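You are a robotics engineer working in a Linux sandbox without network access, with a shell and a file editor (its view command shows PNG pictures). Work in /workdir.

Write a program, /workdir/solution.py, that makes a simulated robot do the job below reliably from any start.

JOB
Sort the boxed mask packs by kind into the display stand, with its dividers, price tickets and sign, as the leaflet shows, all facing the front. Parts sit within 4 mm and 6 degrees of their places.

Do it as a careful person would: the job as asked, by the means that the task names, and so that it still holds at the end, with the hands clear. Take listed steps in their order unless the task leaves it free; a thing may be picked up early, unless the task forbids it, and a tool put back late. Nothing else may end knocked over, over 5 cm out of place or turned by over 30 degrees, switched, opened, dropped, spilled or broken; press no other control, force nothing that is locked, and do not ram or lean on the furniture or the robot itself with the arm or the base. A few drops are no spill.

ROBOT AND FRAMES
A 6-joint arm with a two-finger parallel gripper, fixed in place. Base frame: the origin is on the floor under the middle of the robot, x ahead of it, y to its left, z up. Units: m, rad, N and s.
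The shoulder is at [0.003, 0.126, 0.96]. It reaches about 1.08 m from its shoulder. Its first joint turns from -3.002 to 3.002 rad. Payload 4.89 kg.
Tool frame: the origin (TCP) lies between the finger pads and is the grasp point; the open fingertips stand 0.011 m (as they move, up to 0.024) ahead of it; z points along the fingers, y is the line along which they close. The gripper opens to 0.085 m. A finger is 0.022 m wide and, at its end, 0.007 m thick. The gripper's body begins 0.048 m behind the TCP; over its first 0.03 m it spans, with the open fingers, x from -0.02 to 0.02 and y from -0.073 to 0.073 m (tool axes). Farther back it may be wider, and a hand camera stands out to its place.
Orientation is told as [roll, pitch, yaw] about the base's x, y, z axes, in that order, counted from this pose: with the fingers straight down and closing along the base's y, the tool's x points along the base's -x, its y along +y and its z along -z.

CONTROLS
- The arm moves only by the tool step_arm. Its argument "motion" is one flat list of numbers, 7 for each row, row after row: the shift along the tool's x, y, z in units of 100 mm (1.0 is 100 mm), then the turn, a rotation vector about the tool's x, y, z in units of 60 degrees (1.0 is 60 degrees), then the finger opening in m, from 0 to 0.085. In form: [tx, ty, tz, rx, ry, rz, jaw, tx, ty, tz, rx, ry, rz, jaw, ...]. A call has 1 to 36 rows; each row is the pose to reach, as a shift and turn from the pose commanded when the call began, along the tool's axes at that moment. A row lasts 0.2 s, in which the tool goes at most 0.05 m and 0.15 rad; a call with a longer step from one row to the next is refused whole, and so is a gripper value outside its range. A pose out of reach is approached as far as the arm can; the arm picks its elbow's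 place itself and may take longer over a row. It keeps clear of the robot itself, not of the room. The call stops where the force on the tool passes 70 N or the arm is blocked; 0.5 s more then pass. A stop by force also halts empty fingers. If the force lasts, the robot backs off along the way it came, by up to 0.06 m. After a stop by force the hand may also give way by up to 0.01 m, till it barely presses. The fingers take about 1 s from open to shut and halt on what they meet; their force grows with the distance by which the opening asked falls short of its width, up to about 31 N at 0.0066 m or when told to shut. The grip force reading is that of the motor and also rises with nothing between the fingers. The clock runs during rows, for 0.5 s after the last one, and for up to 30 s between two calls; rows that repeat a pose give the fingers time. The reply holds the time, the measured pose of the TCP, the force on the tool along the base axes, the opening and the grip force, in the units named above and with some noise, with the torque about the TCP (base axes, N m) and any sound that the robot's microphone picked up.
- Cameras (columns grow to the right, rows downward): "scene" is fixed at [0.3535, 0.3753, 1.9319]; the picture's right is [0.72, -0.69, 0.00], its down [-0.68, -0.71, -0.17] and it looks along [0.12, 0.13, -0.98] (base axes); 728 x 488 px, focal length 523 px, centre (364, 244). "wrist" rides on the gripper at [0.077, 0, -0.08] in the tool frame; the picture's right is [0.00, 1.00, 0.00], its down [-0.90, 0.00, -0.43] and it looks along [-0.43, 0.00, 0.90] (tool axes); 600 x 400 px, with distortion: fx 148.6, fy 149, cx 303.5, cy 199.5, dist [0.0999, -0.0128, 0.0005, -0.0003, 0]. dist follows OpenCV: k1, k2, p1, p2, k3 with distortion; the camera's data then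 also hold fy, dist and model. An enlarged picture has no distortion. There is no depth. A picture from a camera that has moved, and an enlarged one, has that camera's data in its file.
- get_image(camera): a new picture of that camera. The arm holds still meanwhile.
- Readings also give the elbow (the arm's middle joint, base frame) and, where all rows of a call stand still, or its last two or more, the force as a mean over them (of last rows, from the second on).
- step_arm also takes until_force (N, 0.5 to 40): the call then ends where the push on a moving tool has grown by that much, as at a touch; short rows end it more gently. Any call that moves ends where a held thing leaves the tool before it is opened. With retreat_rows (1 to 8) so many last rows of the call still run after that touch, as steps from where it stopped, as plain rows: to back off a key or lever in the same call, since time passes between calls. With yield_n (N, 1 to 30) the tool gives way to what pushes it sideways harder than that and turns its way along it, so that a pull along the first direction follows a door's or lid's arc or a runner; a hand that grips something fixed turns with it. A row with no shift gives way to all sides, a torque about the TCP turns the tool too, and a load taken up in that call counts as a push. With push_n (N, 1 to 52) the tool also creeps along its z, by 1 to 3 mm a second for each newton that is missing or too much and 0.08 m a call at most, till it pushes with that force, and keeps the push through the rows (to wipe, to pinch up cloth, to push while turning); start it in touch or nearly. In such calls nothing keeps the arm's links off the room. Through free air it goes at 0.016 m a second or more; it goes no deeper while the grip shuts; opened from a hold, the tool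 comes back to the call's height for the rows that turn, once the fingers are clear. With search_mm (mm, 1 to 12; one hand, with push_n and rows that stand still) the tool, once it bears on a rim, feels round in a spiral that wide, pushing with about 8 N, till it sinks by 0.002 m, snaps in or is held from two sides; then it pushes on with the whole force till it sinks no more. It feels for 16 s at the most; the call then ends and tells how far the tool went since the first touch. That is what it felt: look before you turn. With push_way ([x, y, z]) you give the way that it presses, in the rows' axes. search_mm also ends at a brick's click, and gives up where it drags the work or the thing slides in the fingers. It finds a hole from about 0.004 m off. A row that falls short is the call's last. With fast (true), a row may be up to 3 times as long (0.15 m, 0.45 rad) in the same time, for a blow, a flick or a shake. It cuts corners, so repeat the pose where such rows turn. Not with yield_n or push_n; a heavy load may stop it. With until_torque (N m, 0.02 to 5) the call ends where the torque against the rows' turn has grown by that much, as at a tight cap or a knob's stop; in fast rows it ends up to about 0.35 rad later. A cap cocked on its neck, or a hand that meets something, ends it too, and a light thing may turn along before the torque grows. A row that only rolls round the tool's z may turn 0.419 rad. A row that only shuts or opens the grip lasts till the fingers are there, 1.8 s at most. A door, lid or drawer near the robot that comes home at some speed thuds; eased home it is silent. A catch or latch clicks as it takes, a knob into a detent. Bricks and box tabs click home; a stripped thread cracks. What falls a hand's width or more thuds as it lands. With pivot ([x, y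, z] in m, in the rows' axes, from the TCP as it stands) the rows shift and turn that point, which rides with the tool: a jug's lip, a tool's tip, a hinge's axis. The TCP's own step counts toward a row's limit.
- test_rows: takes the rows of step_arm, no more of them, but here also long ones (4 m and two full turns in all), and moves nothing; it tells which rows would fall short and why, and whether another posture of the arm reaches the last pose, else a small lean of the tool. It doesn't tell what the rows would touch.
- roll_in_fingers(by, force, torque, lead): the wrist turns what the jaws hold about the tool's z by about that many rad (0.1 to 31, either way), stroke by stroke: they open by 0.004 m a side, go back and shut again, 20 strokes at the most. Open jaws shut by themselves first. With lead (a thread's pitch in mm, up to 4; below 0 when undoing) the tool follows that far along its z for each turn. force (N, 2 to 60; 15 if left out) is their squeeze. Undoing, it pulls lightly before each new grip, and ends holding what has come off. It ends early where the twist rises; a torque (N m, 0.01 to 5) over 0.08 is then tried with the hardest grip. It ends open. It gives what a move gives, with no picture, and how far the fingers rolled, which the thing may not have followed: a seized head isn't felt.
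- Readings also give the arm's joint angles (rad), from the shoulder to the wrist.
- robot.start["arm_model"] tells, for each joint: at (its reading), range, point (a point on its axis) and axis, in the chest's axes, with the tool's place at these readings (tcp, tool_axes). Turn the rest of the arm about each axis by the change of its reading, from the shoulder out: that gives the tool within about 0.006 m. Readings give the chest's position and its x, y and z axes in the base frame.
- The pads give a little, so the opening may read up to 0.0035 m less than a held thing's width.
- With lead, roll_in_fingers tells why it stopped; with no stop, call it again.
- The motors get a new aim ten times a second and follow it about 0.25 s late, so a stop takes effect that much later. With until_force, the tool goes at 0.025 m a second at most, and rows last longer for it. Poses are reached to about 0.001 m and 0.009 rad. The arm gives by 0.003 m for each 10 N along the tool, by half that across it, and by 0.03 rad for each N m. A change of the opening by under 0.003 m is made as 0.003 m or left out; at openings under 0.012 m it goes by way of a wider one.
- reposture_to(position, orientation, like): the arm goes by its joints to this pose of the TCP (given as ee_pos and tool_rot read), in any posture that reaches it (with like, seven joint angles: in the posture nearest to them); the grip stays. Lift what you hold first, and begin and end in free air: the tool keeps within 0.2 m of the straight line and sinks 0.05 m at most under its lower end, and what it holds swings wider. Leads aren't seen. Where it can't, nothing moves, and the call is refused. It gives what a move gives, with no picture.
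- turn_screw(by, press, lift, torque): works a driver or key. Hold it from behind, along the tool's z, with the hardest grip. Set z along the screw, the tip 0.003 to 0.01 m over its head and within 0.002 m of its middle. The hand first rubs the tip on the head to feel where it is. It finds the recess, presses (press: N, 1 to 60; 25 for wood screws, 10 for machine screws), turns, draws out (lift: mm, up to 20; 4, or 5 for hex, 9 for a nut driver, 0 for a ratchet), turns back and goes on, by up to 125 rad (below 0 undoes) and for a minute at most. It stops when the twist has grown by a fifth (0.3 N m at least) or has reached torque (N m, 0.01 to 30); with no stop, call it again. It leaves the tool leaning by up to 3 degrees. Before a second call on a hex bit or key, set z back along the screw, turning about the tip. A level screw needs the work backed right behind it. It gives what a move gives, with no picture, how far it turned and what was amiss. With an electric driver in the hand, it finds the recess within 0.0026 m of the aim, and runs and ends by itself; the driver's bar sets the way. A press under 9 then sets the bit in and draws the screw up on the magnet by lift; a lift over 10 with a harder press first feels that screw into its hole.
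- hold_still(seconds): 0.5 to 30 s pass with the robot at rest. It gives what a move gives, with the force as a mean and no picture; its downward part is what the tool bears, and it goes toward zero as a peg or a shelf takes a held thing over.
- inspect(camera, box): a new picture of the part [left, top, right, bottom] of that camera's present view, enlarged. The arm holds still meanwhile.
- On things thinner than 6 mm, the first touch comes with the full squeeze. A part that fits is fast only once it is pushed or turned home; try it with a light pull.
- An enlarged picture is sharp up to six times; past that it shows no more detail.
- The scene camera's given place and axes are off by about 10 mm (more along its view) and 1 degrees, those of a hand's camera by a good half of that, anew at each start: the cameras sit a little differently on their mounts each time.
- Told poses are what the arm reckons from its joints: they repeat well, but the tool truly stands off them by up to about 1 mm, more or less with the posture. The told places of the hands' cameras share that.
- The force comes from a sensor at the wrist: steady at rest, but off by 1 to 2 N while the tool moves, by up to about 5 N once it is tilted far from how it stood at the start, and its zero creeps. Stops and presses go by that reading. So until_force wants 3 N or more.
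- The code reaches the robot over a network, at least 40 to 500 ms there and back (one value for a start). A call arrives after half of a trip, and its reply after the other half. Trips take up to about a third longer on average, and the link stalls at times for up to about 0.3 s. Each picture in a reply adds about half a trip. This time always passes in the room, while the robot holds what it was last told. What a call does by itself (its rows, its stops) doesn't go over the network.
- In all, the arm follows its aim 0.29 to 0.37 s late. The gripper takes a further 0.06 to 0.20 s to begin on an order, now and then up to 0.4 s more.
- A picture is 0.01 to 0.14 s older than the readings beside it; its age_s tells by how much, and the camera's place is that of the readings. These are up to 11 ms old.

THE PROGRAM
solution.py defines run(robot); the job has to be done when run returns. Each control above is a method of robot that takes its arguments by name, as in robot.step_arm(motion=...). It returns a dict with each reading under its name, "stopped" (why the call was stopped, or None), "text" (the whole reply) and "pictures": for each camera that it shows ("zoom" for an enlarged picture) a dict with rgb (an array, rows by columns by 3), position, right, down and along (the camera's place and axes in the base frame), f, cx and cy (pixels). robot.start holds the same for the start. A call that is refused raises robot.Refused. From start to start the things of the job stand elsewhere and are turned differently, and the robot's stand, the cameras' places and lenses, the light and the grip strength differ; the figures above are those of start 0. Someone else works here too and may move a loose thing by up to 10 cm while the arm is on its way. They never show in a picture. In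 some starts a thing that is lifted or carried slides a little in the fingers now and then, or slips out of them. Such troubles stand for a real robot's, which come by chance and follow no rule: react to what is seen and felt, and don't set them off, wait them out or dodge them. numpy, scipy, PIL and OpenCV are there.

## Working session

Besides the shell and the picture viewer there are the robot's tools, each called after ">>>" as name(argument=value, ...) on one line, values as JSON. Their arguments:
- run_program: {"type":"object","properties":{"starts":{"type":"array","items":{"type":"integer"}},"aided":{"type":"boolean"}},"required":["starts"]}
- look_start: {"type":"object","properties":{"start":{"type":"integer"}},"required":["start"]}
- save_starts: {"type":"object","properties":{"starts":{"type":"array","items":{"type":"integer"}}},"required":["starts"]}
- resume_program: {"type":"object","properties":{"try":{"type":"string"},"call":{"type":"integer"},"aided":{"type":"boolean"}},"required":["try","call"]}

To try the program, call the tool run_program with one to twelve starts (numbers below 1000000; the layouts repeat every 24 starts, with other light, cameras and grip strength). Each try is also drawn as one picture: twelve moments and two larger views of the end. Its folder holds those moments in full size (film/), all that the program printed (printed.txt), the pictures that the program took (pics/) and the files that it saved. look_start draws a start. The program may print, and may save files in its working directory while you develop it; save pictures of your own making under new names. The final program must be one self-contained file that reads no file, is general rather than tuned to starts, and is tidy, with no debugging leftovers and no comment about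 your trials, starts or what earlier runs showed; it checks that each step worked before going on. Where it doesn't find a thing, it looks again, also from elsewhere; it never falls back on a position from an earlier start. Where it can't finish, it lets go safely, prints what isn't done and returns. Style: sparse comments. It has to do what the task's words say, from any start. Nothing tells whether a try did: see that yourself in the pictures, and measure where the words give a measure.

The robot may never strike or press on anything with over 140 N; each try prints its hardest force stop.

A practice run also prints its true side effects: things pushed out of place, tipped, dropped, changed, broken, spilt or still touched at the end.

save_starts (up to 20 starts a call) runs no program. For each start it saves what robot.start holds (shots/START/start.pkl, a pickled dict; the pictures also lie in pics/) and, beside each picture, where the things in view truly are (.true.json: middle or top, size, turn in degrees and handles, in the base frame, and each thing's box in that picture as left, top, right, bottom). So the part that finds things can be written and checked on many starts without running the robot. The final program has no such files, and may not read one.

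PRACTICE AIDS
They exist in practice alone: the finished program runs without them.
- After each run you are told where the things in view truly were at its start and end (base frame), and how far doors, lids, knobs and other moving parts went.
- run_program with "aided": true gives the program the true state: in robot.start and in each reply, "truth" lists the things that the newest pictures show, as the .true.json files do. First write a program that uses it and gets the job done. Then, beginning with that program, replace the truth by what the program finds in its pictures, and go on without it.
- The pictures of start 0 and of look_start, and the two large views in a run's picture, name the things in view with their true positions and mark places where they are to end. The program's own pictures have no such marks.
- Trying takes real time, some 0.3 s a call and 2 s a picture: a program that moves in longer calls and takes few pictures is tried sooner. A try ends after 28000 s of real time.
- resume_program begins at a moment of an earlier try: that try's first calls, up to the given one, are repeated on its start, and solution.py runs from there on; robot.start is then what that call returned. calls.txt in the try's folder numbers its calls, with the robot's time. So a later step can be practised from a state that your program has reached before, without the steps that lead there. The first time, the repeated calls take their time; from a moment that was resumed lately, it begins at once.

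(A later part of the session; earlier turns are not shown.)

```bash
cd /workdir; cat dev/p2_see.py
```

```text
# Seeing

# Log colour against the table's: brightness, red over green, blue over green.
PAINTS = {
    "table": (0, 0, 0), "stand": (-0.85, -0.11, 0.19), "rack": (-0.35, -0.02, 0.03),
    "wood": (-0.55, 0.27, -0.3), "divider": (-0.4, 0.08, -0.7), "sign": (-0.45, -0.3, 0.35),
    "cloth": (-0.88, 0.01, 0.03), "kids": (-0.35, -0.62, -0.18), "pale": (0.15, 0, 0.04),
    "pink": (-0.05, 0.55, 0.35),
}


def log_colour(rgb):
    r, g, b = np.moveaxis(np.log(np.asarray(rgb, np.float32) + 8), -1, 0)
    return np.stack([(r + g + b) / 3, r - g, b - g], -1)


def camera_pose(picture):
    axes = np.stack([picture["right"], picture["down"], picture["along"]], 1)
    return pose(picture["position"], Rotation.from_matrix(axes).as_rotvec())


class View:
    """An undistorted picture, with the things that may hide something in it."""

    def __init__(self, picture, things, mount=np.eye(4)):
        self.rgb, self.things = picture["rgb"], things
        self.f, self.centre = picture["f"], np.array([picture["cx"], picture["cy"]]) - 0.5
        self.size = np.array(self.rgb.shape[1::-1])
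        self.told = camera_pose(picture)
        self.T = self.told @ mount
        self.smooth = cv2.GaussianBlur(np.sqrt(self.rgb.astype(np.float32) + 4), (0, 0), 0.7)

    def project(self, points, T=np.eye(4)):
        p = apply(inv(self.T) @ T, points)
        return self.f * p[..., :2] / np.maximum(p[..., 2:], 1e-3) + self.centre

    def unhidden(self, points, things=None):
        free = np.ones(len(points), bool)
        for thing in self.things if things is None else things:
            back = inv(thing.T)
            free[free] = ~thing.shape.hides(apply(back, self.T[:3, 3]), apply(back, points[free]))
        return free

    def shows(self, points, things=None):
        uv = self.project(points)
        seen = ((uv > 5) & (uv < self.size - 6)).all(1)
        seen[seen] = self.unhidden(points[seen], things)
        return seen

    def sample(self, image, uv):
        flat = uv.reshape(len(uv), -1, 2).astype(np.float32)
        values = cv2.remap(image, flat, None, cv2.INTER_LINEAR, borderMode=cv2.BORDER_REPLICATE)
        return values.reshape(uv.shape[:-1] + image.shape[2:])

    def blind(self):
        """The picture's border and what the gripper and its load cover."""
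        mask = np.pad(np.zeros(self.size[::-1] - 2, np.uint8), 1, constant_values=1)
        for thing in self.things:
            for face in thing.shape.faces if (thing.parent or thing).name == "hand" else ():
                cv2.fillConvexPoly(mask, np.clip(self.project(face, thing.T), -5000, 5000).astype(np.int32), 1)
        return mask > 0

    def colours(self):
        colours = log_colour(cv2.GaussianBlur(self.rgb, (0, 0), 1))
        colours[self.blind] = np.median(colours[~self.blind], 0)
        return colours

    def edge_peaks(self, uv, normals, reach):
        """Offsets along the normals, and the strength of the edge that lies at each."""
        offsets = np.arange(-np.ceil(reach) - 1, np.ceil(reach) + 1.1, 0.5)
        across = offsets[:, None, None] * normals[:, None, None]
        along = np.arange(-3, 4, 1.5)[:, None] * (normals[:, ::-1] * (1, -1))[:, None, None]
        strip = self.sample(self.smooth, uv[:, None, None] + across + along).mean(2)
        slope = norm(strip[:, 2:] - strip[:, :-2], axis=2)
        a, b, c = slope[:, :-2], slope[:, 1:-1], slope[:, 2:]
        peak = (b >= a) & (b > c) & (b > 0.2)
        exact = offsets[2:-2] + np.where(peak, 0.25 * (a - c) / np.minimum(a - 2 * b + c, -1e-6), 0)
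        return exact, np.where(peak, b / (b + 0.5), 0)

    def nearest_edges(self, uv, normals, reach):
        offsets, strength = self.edge_peaks(uv, normals, reach)
        merit = strength * np.exp(-2 * (offsets / reach) ** 2)
        rows, best = np.arange(len(uv)), merit.argmax(1)
        return offsets[rows, best], strength[rows, best]


def likeness(colours, others, spread):
    off = (colours - np.float32(others)) / np.float32(spread)
    return 1 / (1 + np.einsum("...i,...i", off, off))


def paint_cost(colours, paint):
    """How unlike the paint the colours are, from 0 to 1."""
    spread = 0.113 + 0.424 * norm(PAINTS[paint][1:])
    return 1 - likeness(colours, PAINTS[paint], (0.354 if paint == "table" else 0.495, spread, spread))


def paint_patches(view, group, count):
    """Points that show on the table beside a holder, on it and on its parts, in its frame."""
    rng, holder = np.random.default_rng(0), group[0]
    low, high = holder.shape.corners.min(0), holder.shape.corners.max(0)
    rim = np.c_[rng.uniform(low[:2] - 0.02, high[:2] + 0.02, (1500, 2)), np.zeros(1500)]
    rim = rim[((rim < low - 0.004) | (rim > high + 0.004))[:, :2].any(1)]
    patches = [("table", apply(holder.T, rim))]
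    for thing in group:
        points = apply(thing.T, thing.shape.face_points)
        patches.append((thing.paint, points[points[:, 2] > TABLE + MM]))
    patches = [(paint, points[view.unhidden(points, group)]) for paint, points in patches]
    total = sum(len(points) ** 0.7 for _, points in patches)
    return [(paint, apply(inv(holder.T), rng.permutation(points)[:1 + int(count * len(points) ** 0.7 / total)]))
            for paint, points in patches if len(points)]


def colour_misfit(view, patches, places, yaw):
    total = 0
    for paint, points in patches:
        uv = view.project(places[:, None] + apply(spot(yaw=yaw), points))
        u, v = np.moveaxis(np.clip(uv + 0.5, 0, view.size - 1).astype(int), -1, 0)
        colours, blind = view.colours[v, u], view.blind[v, u]
        if paint == "table":
            table = np.median(colours, 1, keepdims=True)
        off_table = paint_cost(colours - table, "table")
        costs = [off_table if paint == "table" else (paint_cost(colours - table, option) + 1 - off_table) / 2
                 for option in (KINDS if paint == "any" else [paint])]
        total += np.min([np.where(blind, 0.5, cost).sum(1) for cost in costs], 0)
    return total / sum(len(points) for _, points in patches)


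def sweep_colours(view, group, radius, swing):
    """Shifts and turns a holder to where the picture's colours suit it best; gives the misfit."""
    holder = group[0]
    for step, turn, count in ((0.012, 6 * DEG, 160), (0.005, 2 * DEG, 500), (0.0015, 0.7 * DEG, 800)):
        patches = paint_patches(view, group, count)
        steps = np.arange(-round(radius / step), round(radius / step) + 1) * step
        places = holder.T[:3, 3] + [(x, y, 0) for x in steps for y in steps if np.hypot(x, y) < radius + step]
        found = []
        for yaw in yaw_of(holder.T) + np.arange(-round(swing / turn), round(swing / turn) + 1) * turn:
            misfit = colour_misfit(view, patches, places, yaw)
            found.append((misfit.min(), yaw, *places[misfit.argmin()]))
        misfit, yaw, *place = min(found)
        holder.T = pose(place, (0, 0, yaw))
        radius, swing = 4 * step, 2 * turn
    return misfit


def wood_spots(view, centre):
    """The two places on the table round which most wood shows."""
    steps = np.arange(-0.7, 0.7, 0.004)
    grid = np.stack(np.meshgrid(centre[0] + steps, centre[1] + steps, [TABLE + 0.03]), -1)[:, :, 0]
    colours = view.sample(view.colours, view.project(grid))
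    colours -= np.median(colours[100:-100, 100:-100], (0, 1))
    wood = (np.abs(colours[..., 1] - 0.3) < 0.11) & (np.abs(colours[..., 2] + 0.33) < 0.14)
    density = cv2.GaussianBlur(wood.astype(np.float32), (0, 0), 16)
    for _ in range(2):
        best = grid.reshape(-1, 3)[density.argmax()]
        density[norm(grid - best, axis=2) < 0.25] = 0
        yield best - (0, 0, 0.03)


def edge_probes(view, group, frame):
    """The group's edge points that show, in the given frame, and their normals in the picture."""
    points = np.concatenate([apply(t.T, t.shape.edge_points[0]) for t in group])
    directions = np.concatenate([t.shape.edge_points[1] @ t.T[:3, :3].T for t in group])
    seen = view.shows(points)
    points, directions = points[seen], directions[seen]
    run = view.project(points + MM * directions) - view.project(points)
    length = norm(run, axis=1)
    keep = length > 0.2 * np.median(length) if len(length) else []
    return apply(inv(frame), points[keep]), (run[:, ::-1] * (1, -1) / length[:, None])[keep]


def edge_rates(view, frame, points, normals):
    """Pixels across each edge for a unit of each of the frame's six motions."""
    uv = view.project(points, frame)
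    moved = [view.project(points, frame @ pose(d[:3], d[3:])) for d in 1e-5 * np.eye(6)]
    return uv, np.stack([((m - uv) * normals).sum(1) * 1e5 for m in moved], 1)


def best_step(probes, frame, sweep):
    """The motion on a grid that lays the most probes on edges."""
    chosen = []
    for view, points, normals in probes:
        uv, rates = edge_rates(view, frame, points, normals)
        share = (rates ** 2 / (rates ** 2).sum(0).clip(1e-9))[:, sweep > 0].sum(1) + 1e-9
        rows = np.random.default_rng(0).choice(len(uv), 300 // len(probes), p=share / share.sum())
        chosen.append((view, uv[rows], normals[rows], rates[rows]))
    rates = np.concatenate([rates for *_, rates in chosen])
    counts = np.ceil(sweep * np.percentile(np.abs(rates), 90, axis=0) / 1.5)
    coarse = max(1, (np.prod(2 * counts + 1) / 1e5) ** (1 / (sweep > 0).sum()))
    counts = np.ceil(counts / coarse).astype(int)
    grid = np.array(list(itertools.product(*[np.arange(-n, n + 1) * s / max(n, 1) for n, s in zip(counts, sweep)])))
    reach = min(np.ceil((np.abs(rates) @ sweep).max()) + 2, 120)
    response = np.concatenate([view.edge_peaks(uv, normals, reach)[1] for view, uv, normals, _ in chosen])
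    response = gaussian_filter1d(response, 2.2 * coarse, axis=1)
    middle, rows = response.shape[1] // 2, np.arange(len(rates))
    score = np.concatenate([
        response[rows, np.clip(2 * part @ rates.T + middle + 0.5, 0, 2 * middle).astype(int)].sum(1)
        for part in np.array_split(grid, len(grid) // 5000 + 1)])
    return grid[(score * (1 - 0.02 * ((grid / sweep.clip(1e-9)) ** 2).sum(1))).argmax()]


def align(views, group, sweep, slack, pivot=np.eye(4)):
    """Moves group[0] so that the group's edges lie on the pictures'; gives the share that do.

    sweep (how far to search) and slack (how far to trust the old pose) are in mm and degrees,
    along and about the axes of the pivot, a frame given in the thing's own.
    """
    units = np.repeat((MM, DEG), 3)
    sweep, slack = units * sweep, units * slack
    thing, start, free = group[0], group[0].T @ pivot, slack > 0

    def showing():
        probes = [(view, *edge_probes(view, group, thing.T @ pivot)) for view in views]
        return [probe for probe in probes if len(probe[1]) >= 12]

    if not (probes := showing()):
        return 0.0
    step = best_step(probes, start, sweep)
    thing.T = start @ pose(step[:3], step[3:]) @ inv(pivot)
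    if not (probes := showing()):
        return 0.0
    for reach in (4, 3, 2.5, 2, 2):
        found = []
        for view, points, normals in probes:
            uv, rates = edge_rates(view, thing.T @ pivot, points, normals)
            found.append((rates, *view.nearest_edges(uv, normals, reach)))
        rates, offsets, strength = map(np.concatenate, zip(*found))
        weighted = rates[:, free].T * strength / (1 + (3 * offsets / reach) ** 2)
        prior = slack[free] ** -2
        step[free] += np.linalg.solve(weighted @ rates[:, free] + np.diag(prior),
                                      weighted @ offsets - prior * step[free])
        thing.T = start @ pose(step[:3], step[3:]) @ inv(pivot)
    weights = rates[:, sweep > 0] ** 2
    return float((((strength > 0) & (np.abs(offsets) < 1.5)) @ weights / weights.sum(0).clip(1e-9)).min())


def near_corners(part):
    """The upper and lower corner of a held part's narrow side on the camera's side."""
    corners = part.shape.corners
    end = corners[np.sign(part.local[0, 0]) * corners[:, 0] > corners[:, 0].max() - MM] * (1, 0, 1)
    return end[[end[:, 2].argmax(), end[:, 2].argmin()]]


def slid(held, down, turn):
    """The motion, in the tool's frame, of a held part that slides toward its foot and turns about the pads."""
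    return turned_about(np.eye(4), (0, 0, 0.008), (0, turn, 0)) @ pose(-down * held[:3, 2])


def gauge_slide(views, part, held):
    """How far a part has slid and turned from where it was held, from its near corners against several backgrounds.

    Going outward from the fingers, the part is plain but for the crease at its upper corner, and ends in an edge.
    """
    hand, pixel = part.parent.T, 1 / views[0].f
    eye, corners = apply(inv(hand), views[0].T[:3, 3]), apply(held, near_corners(part))
    downs, turns = np.arange(-2, 28, 0.5) * MM, np.arange(-45, 45, 0.1) * DEG
    sunk = corners - downs[:, None, None] * held[:3, 2]
    rays = np.stack([apply(slid(held, 0, turn), sunk) for turn in turns], 1) - eye
    creases, feet = np.moveaxis(np.arctan2(rays[..., 0], rays[..., 2]), -1, 0)
    ends, apart = np.maximum(creases, feet), feet - creases > 16 * pixel
    top, foot = np.arctan2((corners - eye)[:, 0], (corners - eye)[:, 2])
    angles = np.arange(top - 0.1, max(top, foot) + 0.35, pixel)
    share = np.clip((angles - top) / max(foot - top, 0.05), 0, 1)
    depth = 1 / np.interp(share, (0, 1), 1 / (corners[:, 2] - eye[2]))
    middle = np.stack([eye[0] + depth * np.tan(angles), np.interp(depth + eye[2], *corners.T[:0:-1]), eye[2] + depth], 1)
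    across = np.linspace(-0.4, 0.4, 21)[:, None] * (0, part.shape.corners[:, 1].max(), 0)
    scores = []
    for veer in np.linspace(-1.5, 1.5, 7):
        line = middle + (0.3 + 0.7 * share[:, None]) * (0, veer * MM, 0)
        strips = np.array([view.sample(view.rgb.astype(np.float32), view.project(line[:, None] + across, hand)).mean(1)
                           for view in views])
        slopes = gaussian_filter1d(strips, 1.5, axis=1, order=1)
        slopes = norm(slopes - median_filter(slopes, (1, 21, 1)), axis=2)
        strength = slopes ** 2 / (slopes ** 2 + max(4 * np.median(slopes), 2) ** 2)
        peaks = np.where(slopes == maximum_filter1d(slopes, 7, axis=1), strength, 0)
        edge = 2.5 * gaussian_filter1d(peaks.mean(0) + peaks.max(0), 2)
        changing = np.ptp(np.log(strips.mean(2) + 8), axis=0)
        clutter = np.cumsum(np.clip(peaks.max(0) - 0.3, 0, 1) + 0.1 * np.clip(changing - 0.3, 0, 0.5))
        before, after, inside = [np.interp(at, angles, clutter) for at in (creases - 7 * pixel, creases + 7 * pixel, ends - 10 * pixel)]
        scores.append(2 * np.interp(ends, angles, edge, 0, 0) - inside + apart * (np.interp(creases, angles, edge, 0, 0) + after - before))
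    rarity = np.log1p((downs[:, None] / 0.005) ** 2) + np.log1p((turns / (1.5 * DEG)) ** 2)
    score = np.max(scores, 0) - 0.12 * rarity
    down, turn = np.unravel_index(score.argmax(), score.shape)
    return slid(held, downs[down], turns[turn]), score.max()


def print_slide(first, view, held):
    """How a ticket has moved in the fingers since the first view, from its print; and how well the prints agree."""
    side = np.sign(apply(inv(held), CAMERA[:3, 3])[1])
    grid = np.stack(np.meshgrid(np.arange(-21, 22, 1.0), [side * 1.4], np.arange(13, 40, 1.5)), -1)[0]
    points = apply(held, grid * MM)

    def prints(view, motions):
        grey = cv2.GaussianBlur(np.log(view.rgb.mean(2, dtype=np.float32) + 8), (0, 0), 2.5)
        uv = view.project(np.array([apply(motion, points) for motion in motions]), view.told @ inv(CAMERA))
        patches = view.sample(grey, uv)
        patches = (patches - patches.mean(1, keepdims=True)).reshape(len(uv), -1)
        return patches / np.hypot(norm(patches, axis=1, keepdims=True), 1)

    pattern, best = prints(first, [np.eye(4)])[0], np.array([0, 0.008, 0])
    for steps, counts in (((1.5, 1, 2), (2, 14, 15)), ((0.5, 0.5, 0.6), (4, 6, 6)), ((0.2, 0.2, 0.2), (3, 4, 4))):
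        tries = best + np.multiply(steps, (MM, MM, DEG)) * list(itertools.product(*[range(-n, n + 1) for n in counts]))
        agreement = prints(view, [pose((x, 0, 0)) @ slid(held, down, turn) for x, down, turn in tries]) @ pattern
        best = tries[(agreement - 0.005 * (tries[:, 0] / MM) ** 2).argmax()]
    return pose((best[0], 0, 0)) @ slid(held, *best[1:]), agreement.max()


def sighting(view, group):
    """Where the edges of a holder, already aligned, lie in a picture."""
    points, normals = edge_probes(view, group, group[0].T)
    uv = view.project(points, group[0].T)
    offsets, strength = view.nearest_edges(uv, normals, 2)
    found = strength > 0.3
    return view, group[0], points[found], normals[found], (uv + offsets[:, None] * normals)[found]


def calibrate(sightings):
    """The camera's error on its mount that, with the holders on the table, explains the sightings."""
    holders = list(dict.fromkeys(holder for _, holder, *_ in sightings))
    starts = [holder.T for holder in holders]

    def errors(q):
        for holder, start, (x, y, yaw) in zip(holders, starts, q[6:].reshape(-1, 3)):
            holder.T = start @ pose((x, y, 0), (0, 0, yaw))
        out = []
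        for view, holder, points, normals, uv in sightings:
            view.T = view.told @ pose(q[:3], q[3:6])
            out.append(((view.project(points, holder.T) - uv) * normals).sum(1))
        return out

    q = least_squares(lambda q: np.concatenate([*errors(q), q[:6] / 0.004]), np.zeros(6 + 3 * len(holders)),
                      loss="soft_l1", f_scale=0.7, x_scale=MM).x
    return pose(q[:3], q[3:6]), [np.median(np.abs(error)) for error in errors(q)]


def face_patch(view, part, xs, ys, zs):
    """Colours on a grid of a part's points, given in mm; NaN where they are hidden."""
    grid = np.stack(np.meshgrid(xs, ys, zs), -1).reshape(-1, 3)
    points = apply(part.T, grid * MM)
    colours = view.sample(view.rgb.astype(np.float32), view.project(points))
    colours[~view.shows(points)] = np.nan
    return colours.reshape(len(ys), len(xs), len(zs), 3)


def base_colour(view, part):
    """The colour of a pack's top, or of a thin part's upper face."""
    x, y, top = part.shape.corners.max(0) / MM
    xs, ys, zs = np.linspace(-0.8 * x, 0.8 * x, 30), np.linspace(-5, 5, 5), [top]
    if part.shape is not PACK:
        ys = [y * np.sign(apply(inv(part.T), view.T[:3, 3])[1])]
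        zs = (70 if part.shape is DIVIDER else top) - np.arange(2, 30)
    colours = face_patch(view, part, xs, ys, zs).reshape(-1, 3)
    colours = colours[~np.isnan(colours[:, 0])]
    return log_colour(np.median(colours, 0) if len(colours) else (0, 0, 0))


def title_contrast(view, pack):
    """How much busier the side that faces the camera is at the title's height than in the blank above it."""
    side = np.sign(apply(inv(pack.T), view.T[:3, 3])[1])
    busy = []
    for top in (130, 120):
        face = face_patch(view, pack, np.arange(-37, 37, 0.5), [side * 8.8], top - np.arange(0, 7.5, 0.5))[0]
        rows = face.reshape(len(face), 3, 5, 3).mean(2)
        detail = gaussian_filter1d(rows, 2, axis=0) - gaussian_filter1d(rows, 10, axis=0)
        busy.append(np.sqrt(np.mean(detail ** 2, (0, 2))))
    return np.nan_to_num(busy[1] / (busy[0].mean() + 0.2)).max()


def name_kinds(parts):
    """Deals the parts out evenly among the kinds, by their colours."""
    share, left = len(parts) // len(KINDS), list(parts)
    for kind, measure in (("kids", (0, -1, 0)), ("pink", (0, 1, 1)), ("cloth", (-1, 0, 0)), ("pale", (1, 0, 0))):
        left.sort(key=lambda part: part.colour @ measure)
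        for _ in range(share):
            left.pop().paint = kind


def print_bands(view, ticket):
    """How busy the side of a ticket that faces the camera is at its foot, its middle and its head."""
    side = np.sign(apply(inv(ticket.T), view.T[:3, 3])[1])
    face = np.log(face_patch(view, ticket, np.arange(-19, 19, 0.5), [side * 1.4], np.arange(44))[0].mean(2) + 8)
    busy = np.std(gaussian_filter1d(face, 1.5, axis=0) - gaussian_filter1d(face, 14, axis=0), axis=0)
    return side, np.array([busy[5:9].mean(), busy[19:26].mean(), busy[35:39].mean()])


def read_ticket(views, ticket):
    """Turns a tumbled ticket's pose to agree with its print, a price with a title above it; tells whether it had to."""
    before = ticket.local
    readings = [print_bands(view, ticket) for view in views]
    readings = [reading for reading in readings if np.isfinite(reading[1][1])]
    if not readings:
        return False
    side, (foot, middle, head) = min(readings, key=lambda reading: np.isnan(reading[1]).sum())
    dbg("   print", side, np.round([foot, middle, head], 3))
    if (middle > 0.06) != (side < 0):
        ticket.local = ticket.local @ spot(yaw=np.pi)
    foot, head = np.nan_to_num([foot, head], nan=0.25 * middle)
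    if middle > 0.06 and foot > head:
        ticket.local = turned_about(ticket.local, apply(ticket.local, TICKET.middle), np.pi * ticket.local[:3, 1])
    return ticket.local is not before


class Ground:
    """Heights of the things' tops round a place on the table."""

    def __init__(self, things, place):
        self.origin, heights = place[:2] - 0.5, np.full((500, 500), TABLE, np.float32)
        faces = [apply(thing.T, face) for thing in things for face in thing.shape.faces]
        for face in sorted(faces, key=lambda face: face[:, 2].max()):
            cv2.fillConvexPoly(heights, self.cells(face).astype(np.int32), face[:, 2].max())
        self.heights = cv2.erode(heights, np.ones((3, 3)))

    def cells(self, points):
        return ((points[..., :2] - self.origin) / 0.002 + 0.5).astype(int)

    def rise(self, points):
        """How far each set of points has to be raised to rest on the ground."""
        cells = self.cells(points)
        return (self.heights[cells[..., 1], cells[..., 0]] - points[..., 2]).max(-1)

    def settled(self, part):
        """The pose near the part's own in which it rests lowest."""
        middle, steps = apply(part.T, part.shape.middle), np.arange(-12, 13) * 0.8 * DEG
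        poses = [turned_about(part.T, middle, (x, y, 0)) for x in steps for y in steps]
        rises = self.rise(np.array([apply(T, part.shape.points) for T in poses]))
        best = (rises + 0.004 * np.hypot(steps[:, None], steps).ravel()).argmin()
        return raised(poses[best], rises[best]) if abs(rises[best]) < 0.006 else part.T


def lying_turns(shape):
    """The ways in which a flat part may lie or lean; steeply it leans on one of its edges."""
    even = len(shape.corners) == 8
    for slope, ways, spins in ((0, 1, 24), (14, 8, 24), (30, 8, 24), (48, 24, 4), (68, 24, 4), (88, 24, 4)):
        for way, spin, side in itertools.product(range(ways), range(spins // (1 + even)), (1,) if even else (1, -1)):
            turn = Rotation.from_euler("zxz", (360 * spin / spins, slope, 360 * way / ways), degrees=True)
            yield pose(turn=turn.as_rotvec()) @ pose(turn=(side * 90 * DEG, 0, 0)) @ pose(-shape.middle)


def lying_poses(views, part, ground, frame, radius):
    """Resting poses round the frame's origin in which the part's colour fills its outline, the likeliest first."""
    shape = part.shape
    step = np.ptp(shape.corners, axis=0)[::2].min() / 9
    steps = np.arange(-radius, radius, step)
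    places = apply(frame, [(x, y, 0) for x in steps for y in steps if np.hypot(x, y) < radius])
    points, directions = shape.edge_points
    rim = np.flatnonzero((points[:, 1] > 0) & (np.abs(directions[:, 1]) < 0.5))
    rim = rim[::len(rim) // 20]
    inward = np.cross(directions[rim], (0, 0.8 * step, 0))
    inward *= np.sign((inward * (shape.middle - points[rim])).sum(1, keepdims=True))
    body = np.r_[shape.corners, shape.points[::len(shape.points) // 50]]
    found = []
    for turn in lying_turns(shape):
        turn = pose(turn=(0, 0, yaw_of(frame))) @ turn
        places[:, 2] += ground.rise(places[:, None] + apply(turn, body))
        face = points[rim] * (1, np.sign(turn[2, 1]), 1)
        probes = places[:, None, None] + apply(turn, [face + inward, face - inward])
        score = 0
        for view in views:
            inside, outside = np.moveaxis(view.sample(view.colours, view.project(probes)), 1, 0)
            mean = inside.mean(1, keepdims=True)
            edge = 1 - likeness(inside, outside, (0.1, 0.06, 0.06))
            score += (edge * likeness(inside, mean, (0.25, 0.15, 0.15))).mean(1) * likeness(mean, part.colour, (1.2, 0.4, 0.4))[:, 0]
        found.append((score.max(), pose(places[score.argmax()]) @ turn))
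    return [T for _, T in sorted(found, key=lambda entry: -entry[0])]
```

```bash
cd /workdir; grep -n "sign" runs/023_start71/dbg.txt | head -40; python dev/events.py 023
```

```text
284:=== sign sign stand [  0.  82. 164.] grasp [ 0.  0. -1.] -1.0
298:   [v127 align sign24 f=222] 0.00 d=-1.0 -0.6 -1.2 2.4 0.5 0.3
299:a sign is not where it was put
301:   [v130 align sign24 f=340] 0.19 d=-4.8 -0.8 -3.1 5.9 -2.4 -0.3
302:   [v130 align sign24 f=340] 0.17 d=-4.6 -2.1 5.7 5.3 -3.3 -0.3
303:   [v130 align sign24 f=340] 0.18 d=-2.4 -2.2 -7.7 5.5 -4.2 -0.3
305:   [v130 align sign24 f=340] 0.18 d=-4.9 -0.8 -3.1 5.9 -2.3 -0.3
306:   [v130 align sign24 f=340] 0.16 d=-4.1 -2.6 1.6 4.7 -2.9 0.2
307:   [v130 align sign24 f=340] 0.19 d=-2.1 -2.0 -7.5 6.2 -3.9 0.1
308:   [v130 align sign24 f=340] 0.10 d=3.0 2.7 1.8 -1.0 2.0 -0.0 TRUE-EST -208.2 -74.7 33.2 -12.8 tilt 85/176.4
309:   [v130 align sign24 f=340] 0.09 d=0.1 0.1 1.2 0.1 -0.1 0.0 TRUE-EST -208.3 -74.6 32.5 -12.8 tilt 85/176.5
310:   [v130 align sign24 f=340] 0.30 d=-6.8 -6.2 -1.1 -9.3 5.8 -4.4 TRUE-EST 118.2 148.8 -163.7 142.7 tilt 85/95.8
311:   [v130 align sign24 f=340] 0.29 d=2.1 0.9 0.1 -0.0 -2.3 0.2 TRUE-EST 111.8 147.4 -168.3 142.7 tilt 85/93.6
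312:   [v130 align sign24 f=340] 0.22 d=3.6 -5.0 -0.5 -10.5 -5.1 2.2 TRUE-EST -128.8 -72.5 -203.4 -17.3 tilt 85/95.7
313:   [v130 align sign24 f=340] 0.23 d=-1.5 -1.3 0.1 -1.5 -1.2 -0.5 TRUE-EST -130.2 -68.1 -202.6 -15.8 tilt 85/97.0
314:   [v130 align sign24 f=340] 0.10 d=-2.9 -2.7 1.8 1.0 -2.0 -0.0 TRUE-EST 208.2 74.7 33.2 167.2 tilt 85/176.4
315:   [v130 align sign24 f=340] 0.09 d=-0.1 -0.1 1.2 -0.1 0.1 0.0 TRUE-EST 208.3 74.5 32.5 167.2 tilt 85/176.5
316:   [v130 align sign24 f=340] 0.17 d=8.2 3.9 4.1 0.6 -8.8 -0.2 TRUE-EST 228.6 -74.2 -82.1 -12.8 tilt 85/9.1
317:   [v130 align sign24 f=340] 0.08 d=1.1 0.0 1.2 -0.0 -0.5 -0.0 TRUE-EST 227.2 -74.1 -85.3 -12.7 tilt 85/9.6
318:   [v130 align sign24 f=340] 0.26 d=1.3 -6.6 4.8 -4.5 -5.4 0.1 TRUE-EST -278.4 74.3 -20.8 167.2 tilt 85/6.0
319:   [v130 align sign24 f=340] 0.15 d=-1.1 -0.0 1.4 -0.0 -1.1 -0.0 TRUE-EST -276.9 74.2 -16.9 167.2 tilt 85/7.0
320:   [v130 align sign24 f=340] 0.15 d=-8.7 -3.9 3.5 -0.6 4.9 -0.1 TRUE-EST -230.4 74.1 -66.0 167.3 tilt 85/5.5
321:   [v130 align sign24 f=340] 0.10 d=-1.5 -0.0 1.5 -0.0 0.4 -0.0 TRUE-EST -228.8 74.1 -69.1 167.3 tilt 85/5.9
322:   [v130 align sign24 f=340] 0.17 d=-4.7 6.4 6.6 4.5 5.9 0.1 TRUE-EST 272.4 -74.2 -20.8 -12.8 tilt 85/6.5
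323:   [v130 align sign24 f=340] 0.57 d=-1.8 0.1 2.0 0.1 1.3 0.0 TRUE-EST 273.7 -74.2 -16.6 -12.8 tilt 85/7.7
324:   [v130 align sign24 f=340] 0.30 d=-6.4 4.7 -0.1 3.1 9.2 9.8 TRUE-EST -60.8 9.3 -267.2 -1.8 tilt 85/80.6
325:   [v130 align sign24 f=340] 0.20 d=0.0 1.7 -1.2 1.5 -0.6 -1.4 TRUE-EST -63.2 0.1 -265.5 -3.1 tilt 85/81.0
326:   [v130 align sign24 f=340] 0.31 d=0.8 -4.7 2.0 -3.9 -5.7 9.0 TRUE-EST 81.5 -5.6 -256.5 177.8 tilt 85/84.2
327:   [v130 align sign24 f=340] 0.24 d=1.9 -2.2 0.2 -1.9 -1.6 -0.9 TRUE-EST 73.6 4.8 -258.8 176.0 tilt 85/82.4
328:   [v130 align sign24 f=340] 0.08 d=-3.5 -2.1 3.2 -10.2 4.7 -0.1 TRUE-EST 80.5 -38.9 277.3 -8.1 tilt 85/95.0
329:   [v130 align sign24 f=340] 0.18 d=1.5 -2.1 0.4 -2.6 -0.2 -0.6 TRUE-EST 80.7 -50.5 274.6 -10.7 tilt 85/94.9
330:   [v130 align sign24 f=340] 0.38 d=0.4 4.8 1.1 1.7 -0.3 -1.7 TRUE-EST 192.5 -0.1 -77.1 -10.7 tilt 85/40.3
331:   [v130 align sign24 f=340] 0.35 d=-0.1 1.4 1.6 1.1 0.0 1.2 TRUE-EST 192.5 -6.2 -78.6 -12.3 tilt 85/39.2
332:   [v130 align sign24 f=340] 0.08 d=3.3 2.0 3.3 10.2 -4.6 -0.2 TRUE-EST -80.7 38.7 277.1 172.0 tilt 85/95.0
333:   [v130 align sign24 f=340] 0.08 d=-1.3 -0.4 2.5 0.3 2.7 0.4 TRUE-EST -94.1 41.1 270.3 171.7 tilt 85/92.3
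334:   [v130 align sign24 f=340] 0.09 d=-5.1 -2.5 4.5 -10.3 5.6 -4.5 TRUE-EST 79.0 -39.0 276.9 -8.4 tilt 85/95.6
335:   [v130 align sign24 f=340] 0.06 d=2.4 1.4 2.6 -0.1 -2.6 0.7 TRUE-EST 90.2 -42.1 270.5 -8.5 tilt 85/93.1
336:   [v130 align sign24 f=340] 0.24 d=0.5 0.6 -0.4 2.8 -2.7 2.6 TRUE-EST -102.9 -282.9 -85.6 -114.0 tilt 85/90.0
337:   [v130 align sign24 f=340] 0.26 d=0.1 -0.1 0.0 0.8 0.0 1.8 TRUE-EST -111.7 -280.0 -81.8 -112.8 tilt 85/90.5
339:LOST mask sign stand frame [-200.  133.    5.] from drop [-200.   53.    5.] yaw 167 tilt 85
023_start51  |divdi "divider slipped fingers" found 0.76 rack |divdi s14(-1.2,0.7,-14.2) |packi s3(0.5,-39.2,-25.3) |pacpi g7/0.2/3.6 |ticpa p0.9/4.1/-0/0.98
023_start57  |divdi s44(1.1,1.4,-1.1) s44(0.8,1.2,-0.8) |paccl s26(-1.4,0.4,-0.1) s25(-2.1,-0,1.4) |packi g5/0.3/2.8 |sigsi g27/-0.2/1.2
023_start61 
023_start63  |divdi s72(0.2,-0.6,-1.1) s35(0.5,-0.6,-9.4) g4.7/2.9/3.9 s5(1.9,-0.9,-4.4) |sigsi g3.5/2.2/2.2
023_start65  |paccl g9.9/-9.3/2.3 |paccl g0.1/-1.4/3.5 |packi "pack not where it was" found 0.96 tray |packi "pack not where it was" found 0.96 tray |packi "pack not where it was" found 0.95 tray |pacpi g5/-0.3/2.8
023_start66 
023_start68 
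023_start70  |paccl s3(0.3,1,-3.3) |packi g4/0/3.7 |pacpa g5.5/0.1/2.7 |sigsi "sign slipped fingers" found 0.97 rack |sigsi "rack had looked for" |sigsi "rack had looked for" |sigsi "rack had looked for" |sigsi "rack had looked for" |sigsi g5.5/0.2/3.1
023_start71  |paccl s7(-0.9,0.3,-7.8) |pacpi g5.5/0.2/3.5 |sigsi g13.6/22.1/3.1 s9(9.3,0.3,17.9) "sign not where it was put" found 0.24 stand "sign not seen" found 0.23 stand "sign not seen" found 0.33 stand "sign not seen" found 0.24 stand "sign not seen" found 0.27 stand "sign not seen" found 0.28 stand "sign not seen" "Not place: sign"
023_start72  |divdi g3.2/2.6/2.6 s4(1.2,-0.2,-4) |paccl g4.5/0.3/2.7 |sigsi s4(-0.5,-0.6,-0.4)
```

```bash
cd /workdir; sed -n 280,300p runs/023_start71/dbg.txt; sed -n 284,297p dev/p4_job.py; tail -32 runs/023_start71/calls.txt | cut -c1-200 | head -5; grep -n "sigsi\|=== sign" runs/023_start70/dbg.txt
```

```text
   [v121 align ticket21 f=704] 1.00 d=0.3 -0.2 2.3 1.4 -0.3 0.3 TRUE-EST -1.0 1.8 -2.6 -0.4 tilt 0/1.3
   colour ticket pink 0.98
   off [ 0.2 -0.7  2.3  1.4 -0.3  0.3]
   off [ 0.2 -0.7  2.3  1.4 -0.3  0.3]
=== sign sign stand [  0.  82. 164.] grasp [ 0.  0. -1.] -1.0
   [v122 align rack2 f=210] 0.91 d=0.2 -0.6 0.6 0.1 -0.1 0.0
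grip 0.004 [-0.7 -0.5  0.5]
gauge [13.6 22.1] 3.1  TRUE-EST -1.7 0.4 -0.7 -0.2 tilt 1/0.5
   [v126 align stand1 f=227] 0.86 d=0.0 0.5 -0.3 -0.1 0.2 -0.4 TRUE-EST -1.9 0.3 0.3 0.3 tilt 0/0.2
   HELD t=767.3 w=0.004 z=0.215  TRUE-EST 8.5 0.9 18.1 0.2 tilt 22/0.2
   HELD t=771.2 w=0.004 z=0.178  TRUE-EST 8.8 0.4 18.4 -0.3 tilt 22/0.4
   mouth -11 [-3.6 -0.3  0.6]
   <call 389 t=773.2 F=[-3.9, 0.4, 0.5] stopped in row 6: the force on the tool changed by as much as was asked; the commanded pose now lies on the row's line, as far along as the tool got
   HELD t=773.2 w=0.004 z=0.173  TRUE-EST 9.3 0.3 17.9 0.3 tilt 22/0.2
seated [-0.6 -0.4  9.2 -0.  -0.1 -0. ]  TRUE-EST 9.3 0.3 17.9 0.3 tilt 22/0.2
   HELD t=774.7 w=0.0161 z=0.173  TRUE-EST -29.5 0.1 -0.3 0.3 tilt 55/0.2
   <call 391 t=776.5 F=[-3.3, 0.4, 0.1] heard: thud
   [v127 align stand1 f=222] 0.63 d=-0.6 0.8 0.1 -0.0 0.2 0.1 TRUE-EST -1.3 -0.4 -0.1 0.1 tilt 0/0.2
   [v127 align sign24 f=222] 0.00 d=-1.0 -0.6 -1.2 2.4 0.5 0.3
a sign is not where it was put
   [v130 align stand1 f=340] 0.83 d=0.1 -0.4 0.6 -0.1 0.2 -0.0 TRUE-EST -1.4 -0.1 -0.6 0.1 tilt 0/0.2
                return False
            leans = carried[:3, 2] @ T[:3, 2] < 0.9999 and carried[2, 3] > T[2, 3] + 0.01
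            if leans and part.shape.gap(apply(inv(carried), others)) < 1.2 * MM:
                return False
        everything = np.r_[others, apply(T, part.shape.points)] if upright(T) else others
        return all(arm.clearance(above, opening, everything) > 1.5 * MM for above in arm.shaft(T @ grasp, fingers))

    def entries(self, part, seat):
        """Where a part may be let go so that it ends on its seat; a sign beyond the upright reach leans in the post."""
        yield self.stand, raised(seat, 0.004 * (part.shape is TICKET))
        for lean in (4, 6, 8, 10, 12) if part is self.sign else ():
            yield self.stand, seat @ spot(z=23) @ pose(turn=(lean * DEG, 0, 0)) @ spot(z=-7)

    def spare_seats(self, part):
406 846.8 s step_arm
407 847.0 s inspect
408 881.6 s step_arm
409 881.8 s inspect
410 889.0 s step_arm
291:=== sign sign stand [  0.  83. 180.] grasp [-0.56  0.   -0.83] 0.8
301:=== sign sign stand [  0.  83. 180.] grasp [-0.56  0.   -0.83] 0.8
307:=== sign sign stand [  0.  83. 180.] grasp [-0.56  0.   -0.83] 0.8
313:=== sign sign stand [  0.  83. 180.] grasp [-0.56  0.   -0.83] 0.8
319:=== sign sign stand [  0.  83. 180.] grasp [-0.56  0.   -0.83] 0.8
325:=== sign sign stand [  0.  83. 180.] grasp [-0.56  0.   -0.83] 0.8
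```

```bash
cd /workdir; cat dev/ov.py | head -40; cat dev/calls.py; cat dev/carries.py
```

```text
# ov.py RUNDIR out cols scale view... : overlays of the state after the last fit of each view (vNb = before fits)
import sys,pickle,os
exec(''.join(open(f'/workdir/dev/{p}.py').read() for p in ('p1_geo','p2_see','p3_arm')))
SH=dict(STAND=STAND,RACK=RACK,TRAY=TRAY,PACK=PACK,DIVIDER=DIVIDER,TICKET=TICKET,SIGN=SIGN,PALM=PALM)
def records(run):
    import glob
    f=open(glob.glob(f'/workdir/runs/{run}*/log.pkl')[0] if '/' not in run else run+'/log.pkl','rb')
    while True:
        try: yield pickle.load(f)
        except EOFError: return
def restore(snap):
    th=[Thing(n,SH[s] if s in SH else finger_shape(s),p,None,l) for n,s,p,_,l in snap]
    for t,r in zip(th,snap): t.parent=None if r[3] is None else th[r[3]]
    return th
def mkview(rec,snap=None):
    pic=dict(rec[2]); pic['rgb']=cv2.imdecode(np.frombuffer(rec[3],np.uint8),1)
    th=restore(snap or rec[5]); return View(pic,th,rec[4]),th
def overlay(view,things,sc=1,g=0.7):
    im=cv2.resize((255*(view.rgb[:,:,::-1]/255.)**g).astype(np.uint8),None,fx=sc,fy=sc,interpolation=cv2.INTER_CUBIC if sc>=1 else cv2.INTER_AREA)
    for t in things:
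        P,N=edge_probes(view,[t],np.eye(4))
        if len(P):
            for u in view.project(P): cv2.circle(im,tuple((((u+.5)*sc-.5)*16).astype(int)),8,(0,0,255) if t.paint is None else (0,255,0) if t.parent is None else (255,255,0),-1,cv2.LINE_AA,4)
    return im
def sheet(out,ims,cols):
    H=max(i.shape[0] for i in ims); W=max(i.shape[1] for i in ims)
    ims=[np.pad(i,((0,H-i.shape[0]),(0,W-i.shape[1]),(0,0))) for i in ims]
    while len(ims)%cols: ims.append(ims[0]*0)
    cv2.imwrite(out,np.vstack([np.hstack(ims[i:i+cols]) for i in range(0,len(ims),cols)]))
if __name__=='__main__':
    run,out,cols,sc=sys.argv[1],sys.argv[2],int(sys.argv[3]),float(sys.argv[4]); V={}; A={}
    for r in records(run):
        if r[0]=='view': V[r[1]]=r
        elif r[0]!='call': A[r[1]]=r[-1]
    ims=[]
    for a in sys.argv[5:]:
        n=int(a.rstrip('br')); v,th=mkview(V[n],None if a.endswith('b') else A.get(n))
        im=overlay(v,[] if a.endswith('r') else th,sc); cv2.putText(im,a,(3,16),0,0.6,(0,0,255),2); ims.append(im)
    sheet(out,ims,cols)
# calls.py RUN from to : shows calls
import sys
exec(open('/workdir/dev/ov.py').read().split("if __name__")[0])
a,b=int(sys.argv[2]),int(sys.argv[3])
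for r in records(sys.argv[1]):
    if r[0]=='call' and a<=r[1]<=b:
        k=dict(r[3]); m=k.pop('motion',None); o=r[4]
        print(r[1],r[2],k,'rows',len(m)//7 if m else '',np.round(m[-7:],3) if m else '', 't',o.get('time_s'),o.get('ee_pos'),o.get('tool_rot'),'w',o.get('gripper_width'),o.get('gripper_force'),'F',o.get('contact_force'),o.get('torque'),'STOP',o.get('stopped'))
        if len(sys.argv)>4: print(o['text'])
# carries.py RUNS: for each carry, how the true centre moved in the tool frame
import sys,glob; sys.path.insert(0,'/workdir/dev')
from ov import *
def tool(o): return pose(o['ee_pos'],Rotation.from_euler('xyz',o['tool_rot']).as_rotvec())@DOWN
for run in sys.argv[1:]:
  for d in sorted(glob.glob(f'/workdir/runs/{run}_*')):
    cur=None; n=0; out=[]
    for r in records(d):
        if r[0]!='call' or r[2]!='step_arm': continue
        o=r[4]; T=tool(o); held=o['gripper_force']>6 and o['gripper_width']>0.002
        if not held: cur=None; continue
        tr=[x for x in o.get('truth') or [] if any(k in x['name'] for k in ('pack','divider','ticket','mask sign'))]
        want='pack' if abs(o['gripper_width']-.0175)<.002 else 'ticket' if o['gripper_width']>.04 else 'divider' if o['gripper_width']<.0034 else 'sign'
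        tr=[(apply(inv(T),np.array(x['centre']))/MM,x) for x in tr if want in x['name']]
        tr=[(p,x) for p,x in tr if abs(p[1])<4 and norm(p)<110]
        if cur is None: cur=dict(want=want,p=None,t0=o['time_s'],tilt=np.arccos(-T[2,2])/DEG,z0=T[2,3]); n+=1
        if not tr: continue
        p,x=min(tr,key=lambda e:abs(e[0][1]))
        if cur['p'] is not None and norm(p-cur['p'])>2.2 and 'force on' not in (o['stopped'] or ''):
            g=T[:3,:3].T@(0,0,-1)
            out.append(f"   {want} c{r[1]} +{o['time_s']-cur['t0']:.0f}s tool tilt {cur['tilt']:.0f} g({g[0]:.2f},{g[2]:.2f}) at ({cur['p'][0]:.0f},{cur['p'][2]:.0f}) moved ({p[0]-cur['p'][0]:.1f},{p[2]-cur['p'][2]:.1f}) tilt {cur['tt']:.0f}->{x['tilt']:.0f} dz {1000*(T[2,3]-cur['z']):.0f}")
        cur['p'],cur['tt'],cur['z']=p,x['tilt'],T[2,3]
    print(d[14:],n,'carries'); print('\n'.join(out[:9])) if out else None
```

```bash
cd /workdir; python dev/ov.py 023_start71 tmp/a.png 3 0.8 123r 124r 125r; cat dev/t_gauge.py; cat dev/gdata.py
```

```text
import sys,glob; sys.path.insert(0,'/workdir/dev')
from ov import *
def cases(runs):
    for run in runs:
        for d,n,recs,truth in pickle.load(open(f'/workdir/tmp/gauge_{run}.pkl','rb')):
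            vs=[mkview(r) for r in recs]; th=vs[-1][1]; p=[t for t in th if t.parent is th[0]][0]; views=[v for v,_ in vs]
            for v in views: v.T=views[-1].T
            yield d,n,views,p,truth
def true_off(p,truth):
    c=apply(p.T,p.shape.middle); x=min(truth or [dict(centre=c+1,tilt=0)],key=lambda x:norm(c-x['centre']))
    e=(x['centre']-c)@p.T[:3,:3]/MM
    return (e,x['tilt']) if norm(e)<45 and abs(e[1])<6 else None
if __name__=='__main__':
    ims=[];errs=[];k=0
    for d,n,views,p,truth in cases(sys.argv[1].split(',')):
        if p.shape is TICKET or d=='022_start48' and n>58 and n<400: continue
        t0=true_off(p,truth); L=p.local; s,score=gauge_slide(views,p,L); k+=1
        turn=twist(s)[4]; down=-twist(inv(L)@inv(slid(L,0,turn))@s@L)[2]
        p.local=s@L; t=true_off(p,truth)
        line=f'{d[1:3]}_{d[9:]} v{n} {p.paint} g{L[0,2]:.1f} down {down*1000:.1f} turn {turn/DEG:.1f} s {score:.2f}'
        if t: errs.append([*t[0],t[1]-np.arccos(min(1,p.T[2,2]))/DEG]); line+=f' err {np.round(errs[-1],1)}'+(f' was {np.round(t0[0][[0,2]],1)} {t0[1]}' if t0 else '')
        bad=(t and (abs(t[0][0])>2.6 or abs(t[0][2])>4.5 or abs(errs[-1][3])>2.5)) or score<0.9 or (not t and (abs(turn)>2*DEG or abs(down)>0.003))
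        if bad or f'{d[9:]}:{n}' in sys.argv[2:]:
            print(line); im=overlay(views[0],[p],0.6)[:,110:250]; im2=overlay(views[2],[p],0.6)[:,110:250]; im=np.hstack([im,im2]); cv2.putText(im,f'{d[9:]}:{n}',(3,16),0,0.5,(0,0,255),2); ims.append(im)
    if ims: sheet('/workdir/tmp/a.png',ims[:16],4)
    e=np.array(errs); ok=np.abs(e[:,3])<6; print(k,len(e),ok.sum(),np.round(e[ok].mean(0),1),np.round(e[ok].std(0),1),np.round(np.abs(e[ok]).max(0),1))
# collects gauge cases: gdata.py RUNS -> tmp/gauge_RUN.pkl
import sys,glob,re; sys.path.insert(0,'/workdir/dev')
from ov import *
for run in sys.argv[1:]:
    out=[]
    for d in sorted(glob.glob(f'/workdir/runs/{run}_*')):
        V={}; T={}; truth=None
        for r in records(d):
            if r[0]=='view': V[r[1]]=r; T[r[1]]=truth
            elif r[0]=='call': truth=r[4].get('truth')
        ns=[n for n in V if any(s[3]==0 for s in V[n][5])]
        for n in ns:
            if n+1 in ns and n+2 in ns and len({(round(V[m][2]['f']),round(V[m][2]['cx']),round(V[m][2]['cy'])) for m in (n,n+1,n+2)})<=2 and abs(V[n][2]['f']-V[n+2][2]['f'])<8 and abs(V[n][2]['f']-V[n+1][2]['f'])<8:
                if out and out[-1][0]==d[14:] and n-out[-1][1]<3: continue
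                out.append((d[14:],n,[V[n],V[n+1],V[n+2]],T[n+2]))
    if run=='019': out=[o for o in out if not (o[0].endswith('19') and 40<o[1]<530)]
    pickle.dump(out,open(f'/workdir/tmp/gauge_{run}.pkl','wb')); print(run,len(out))
```

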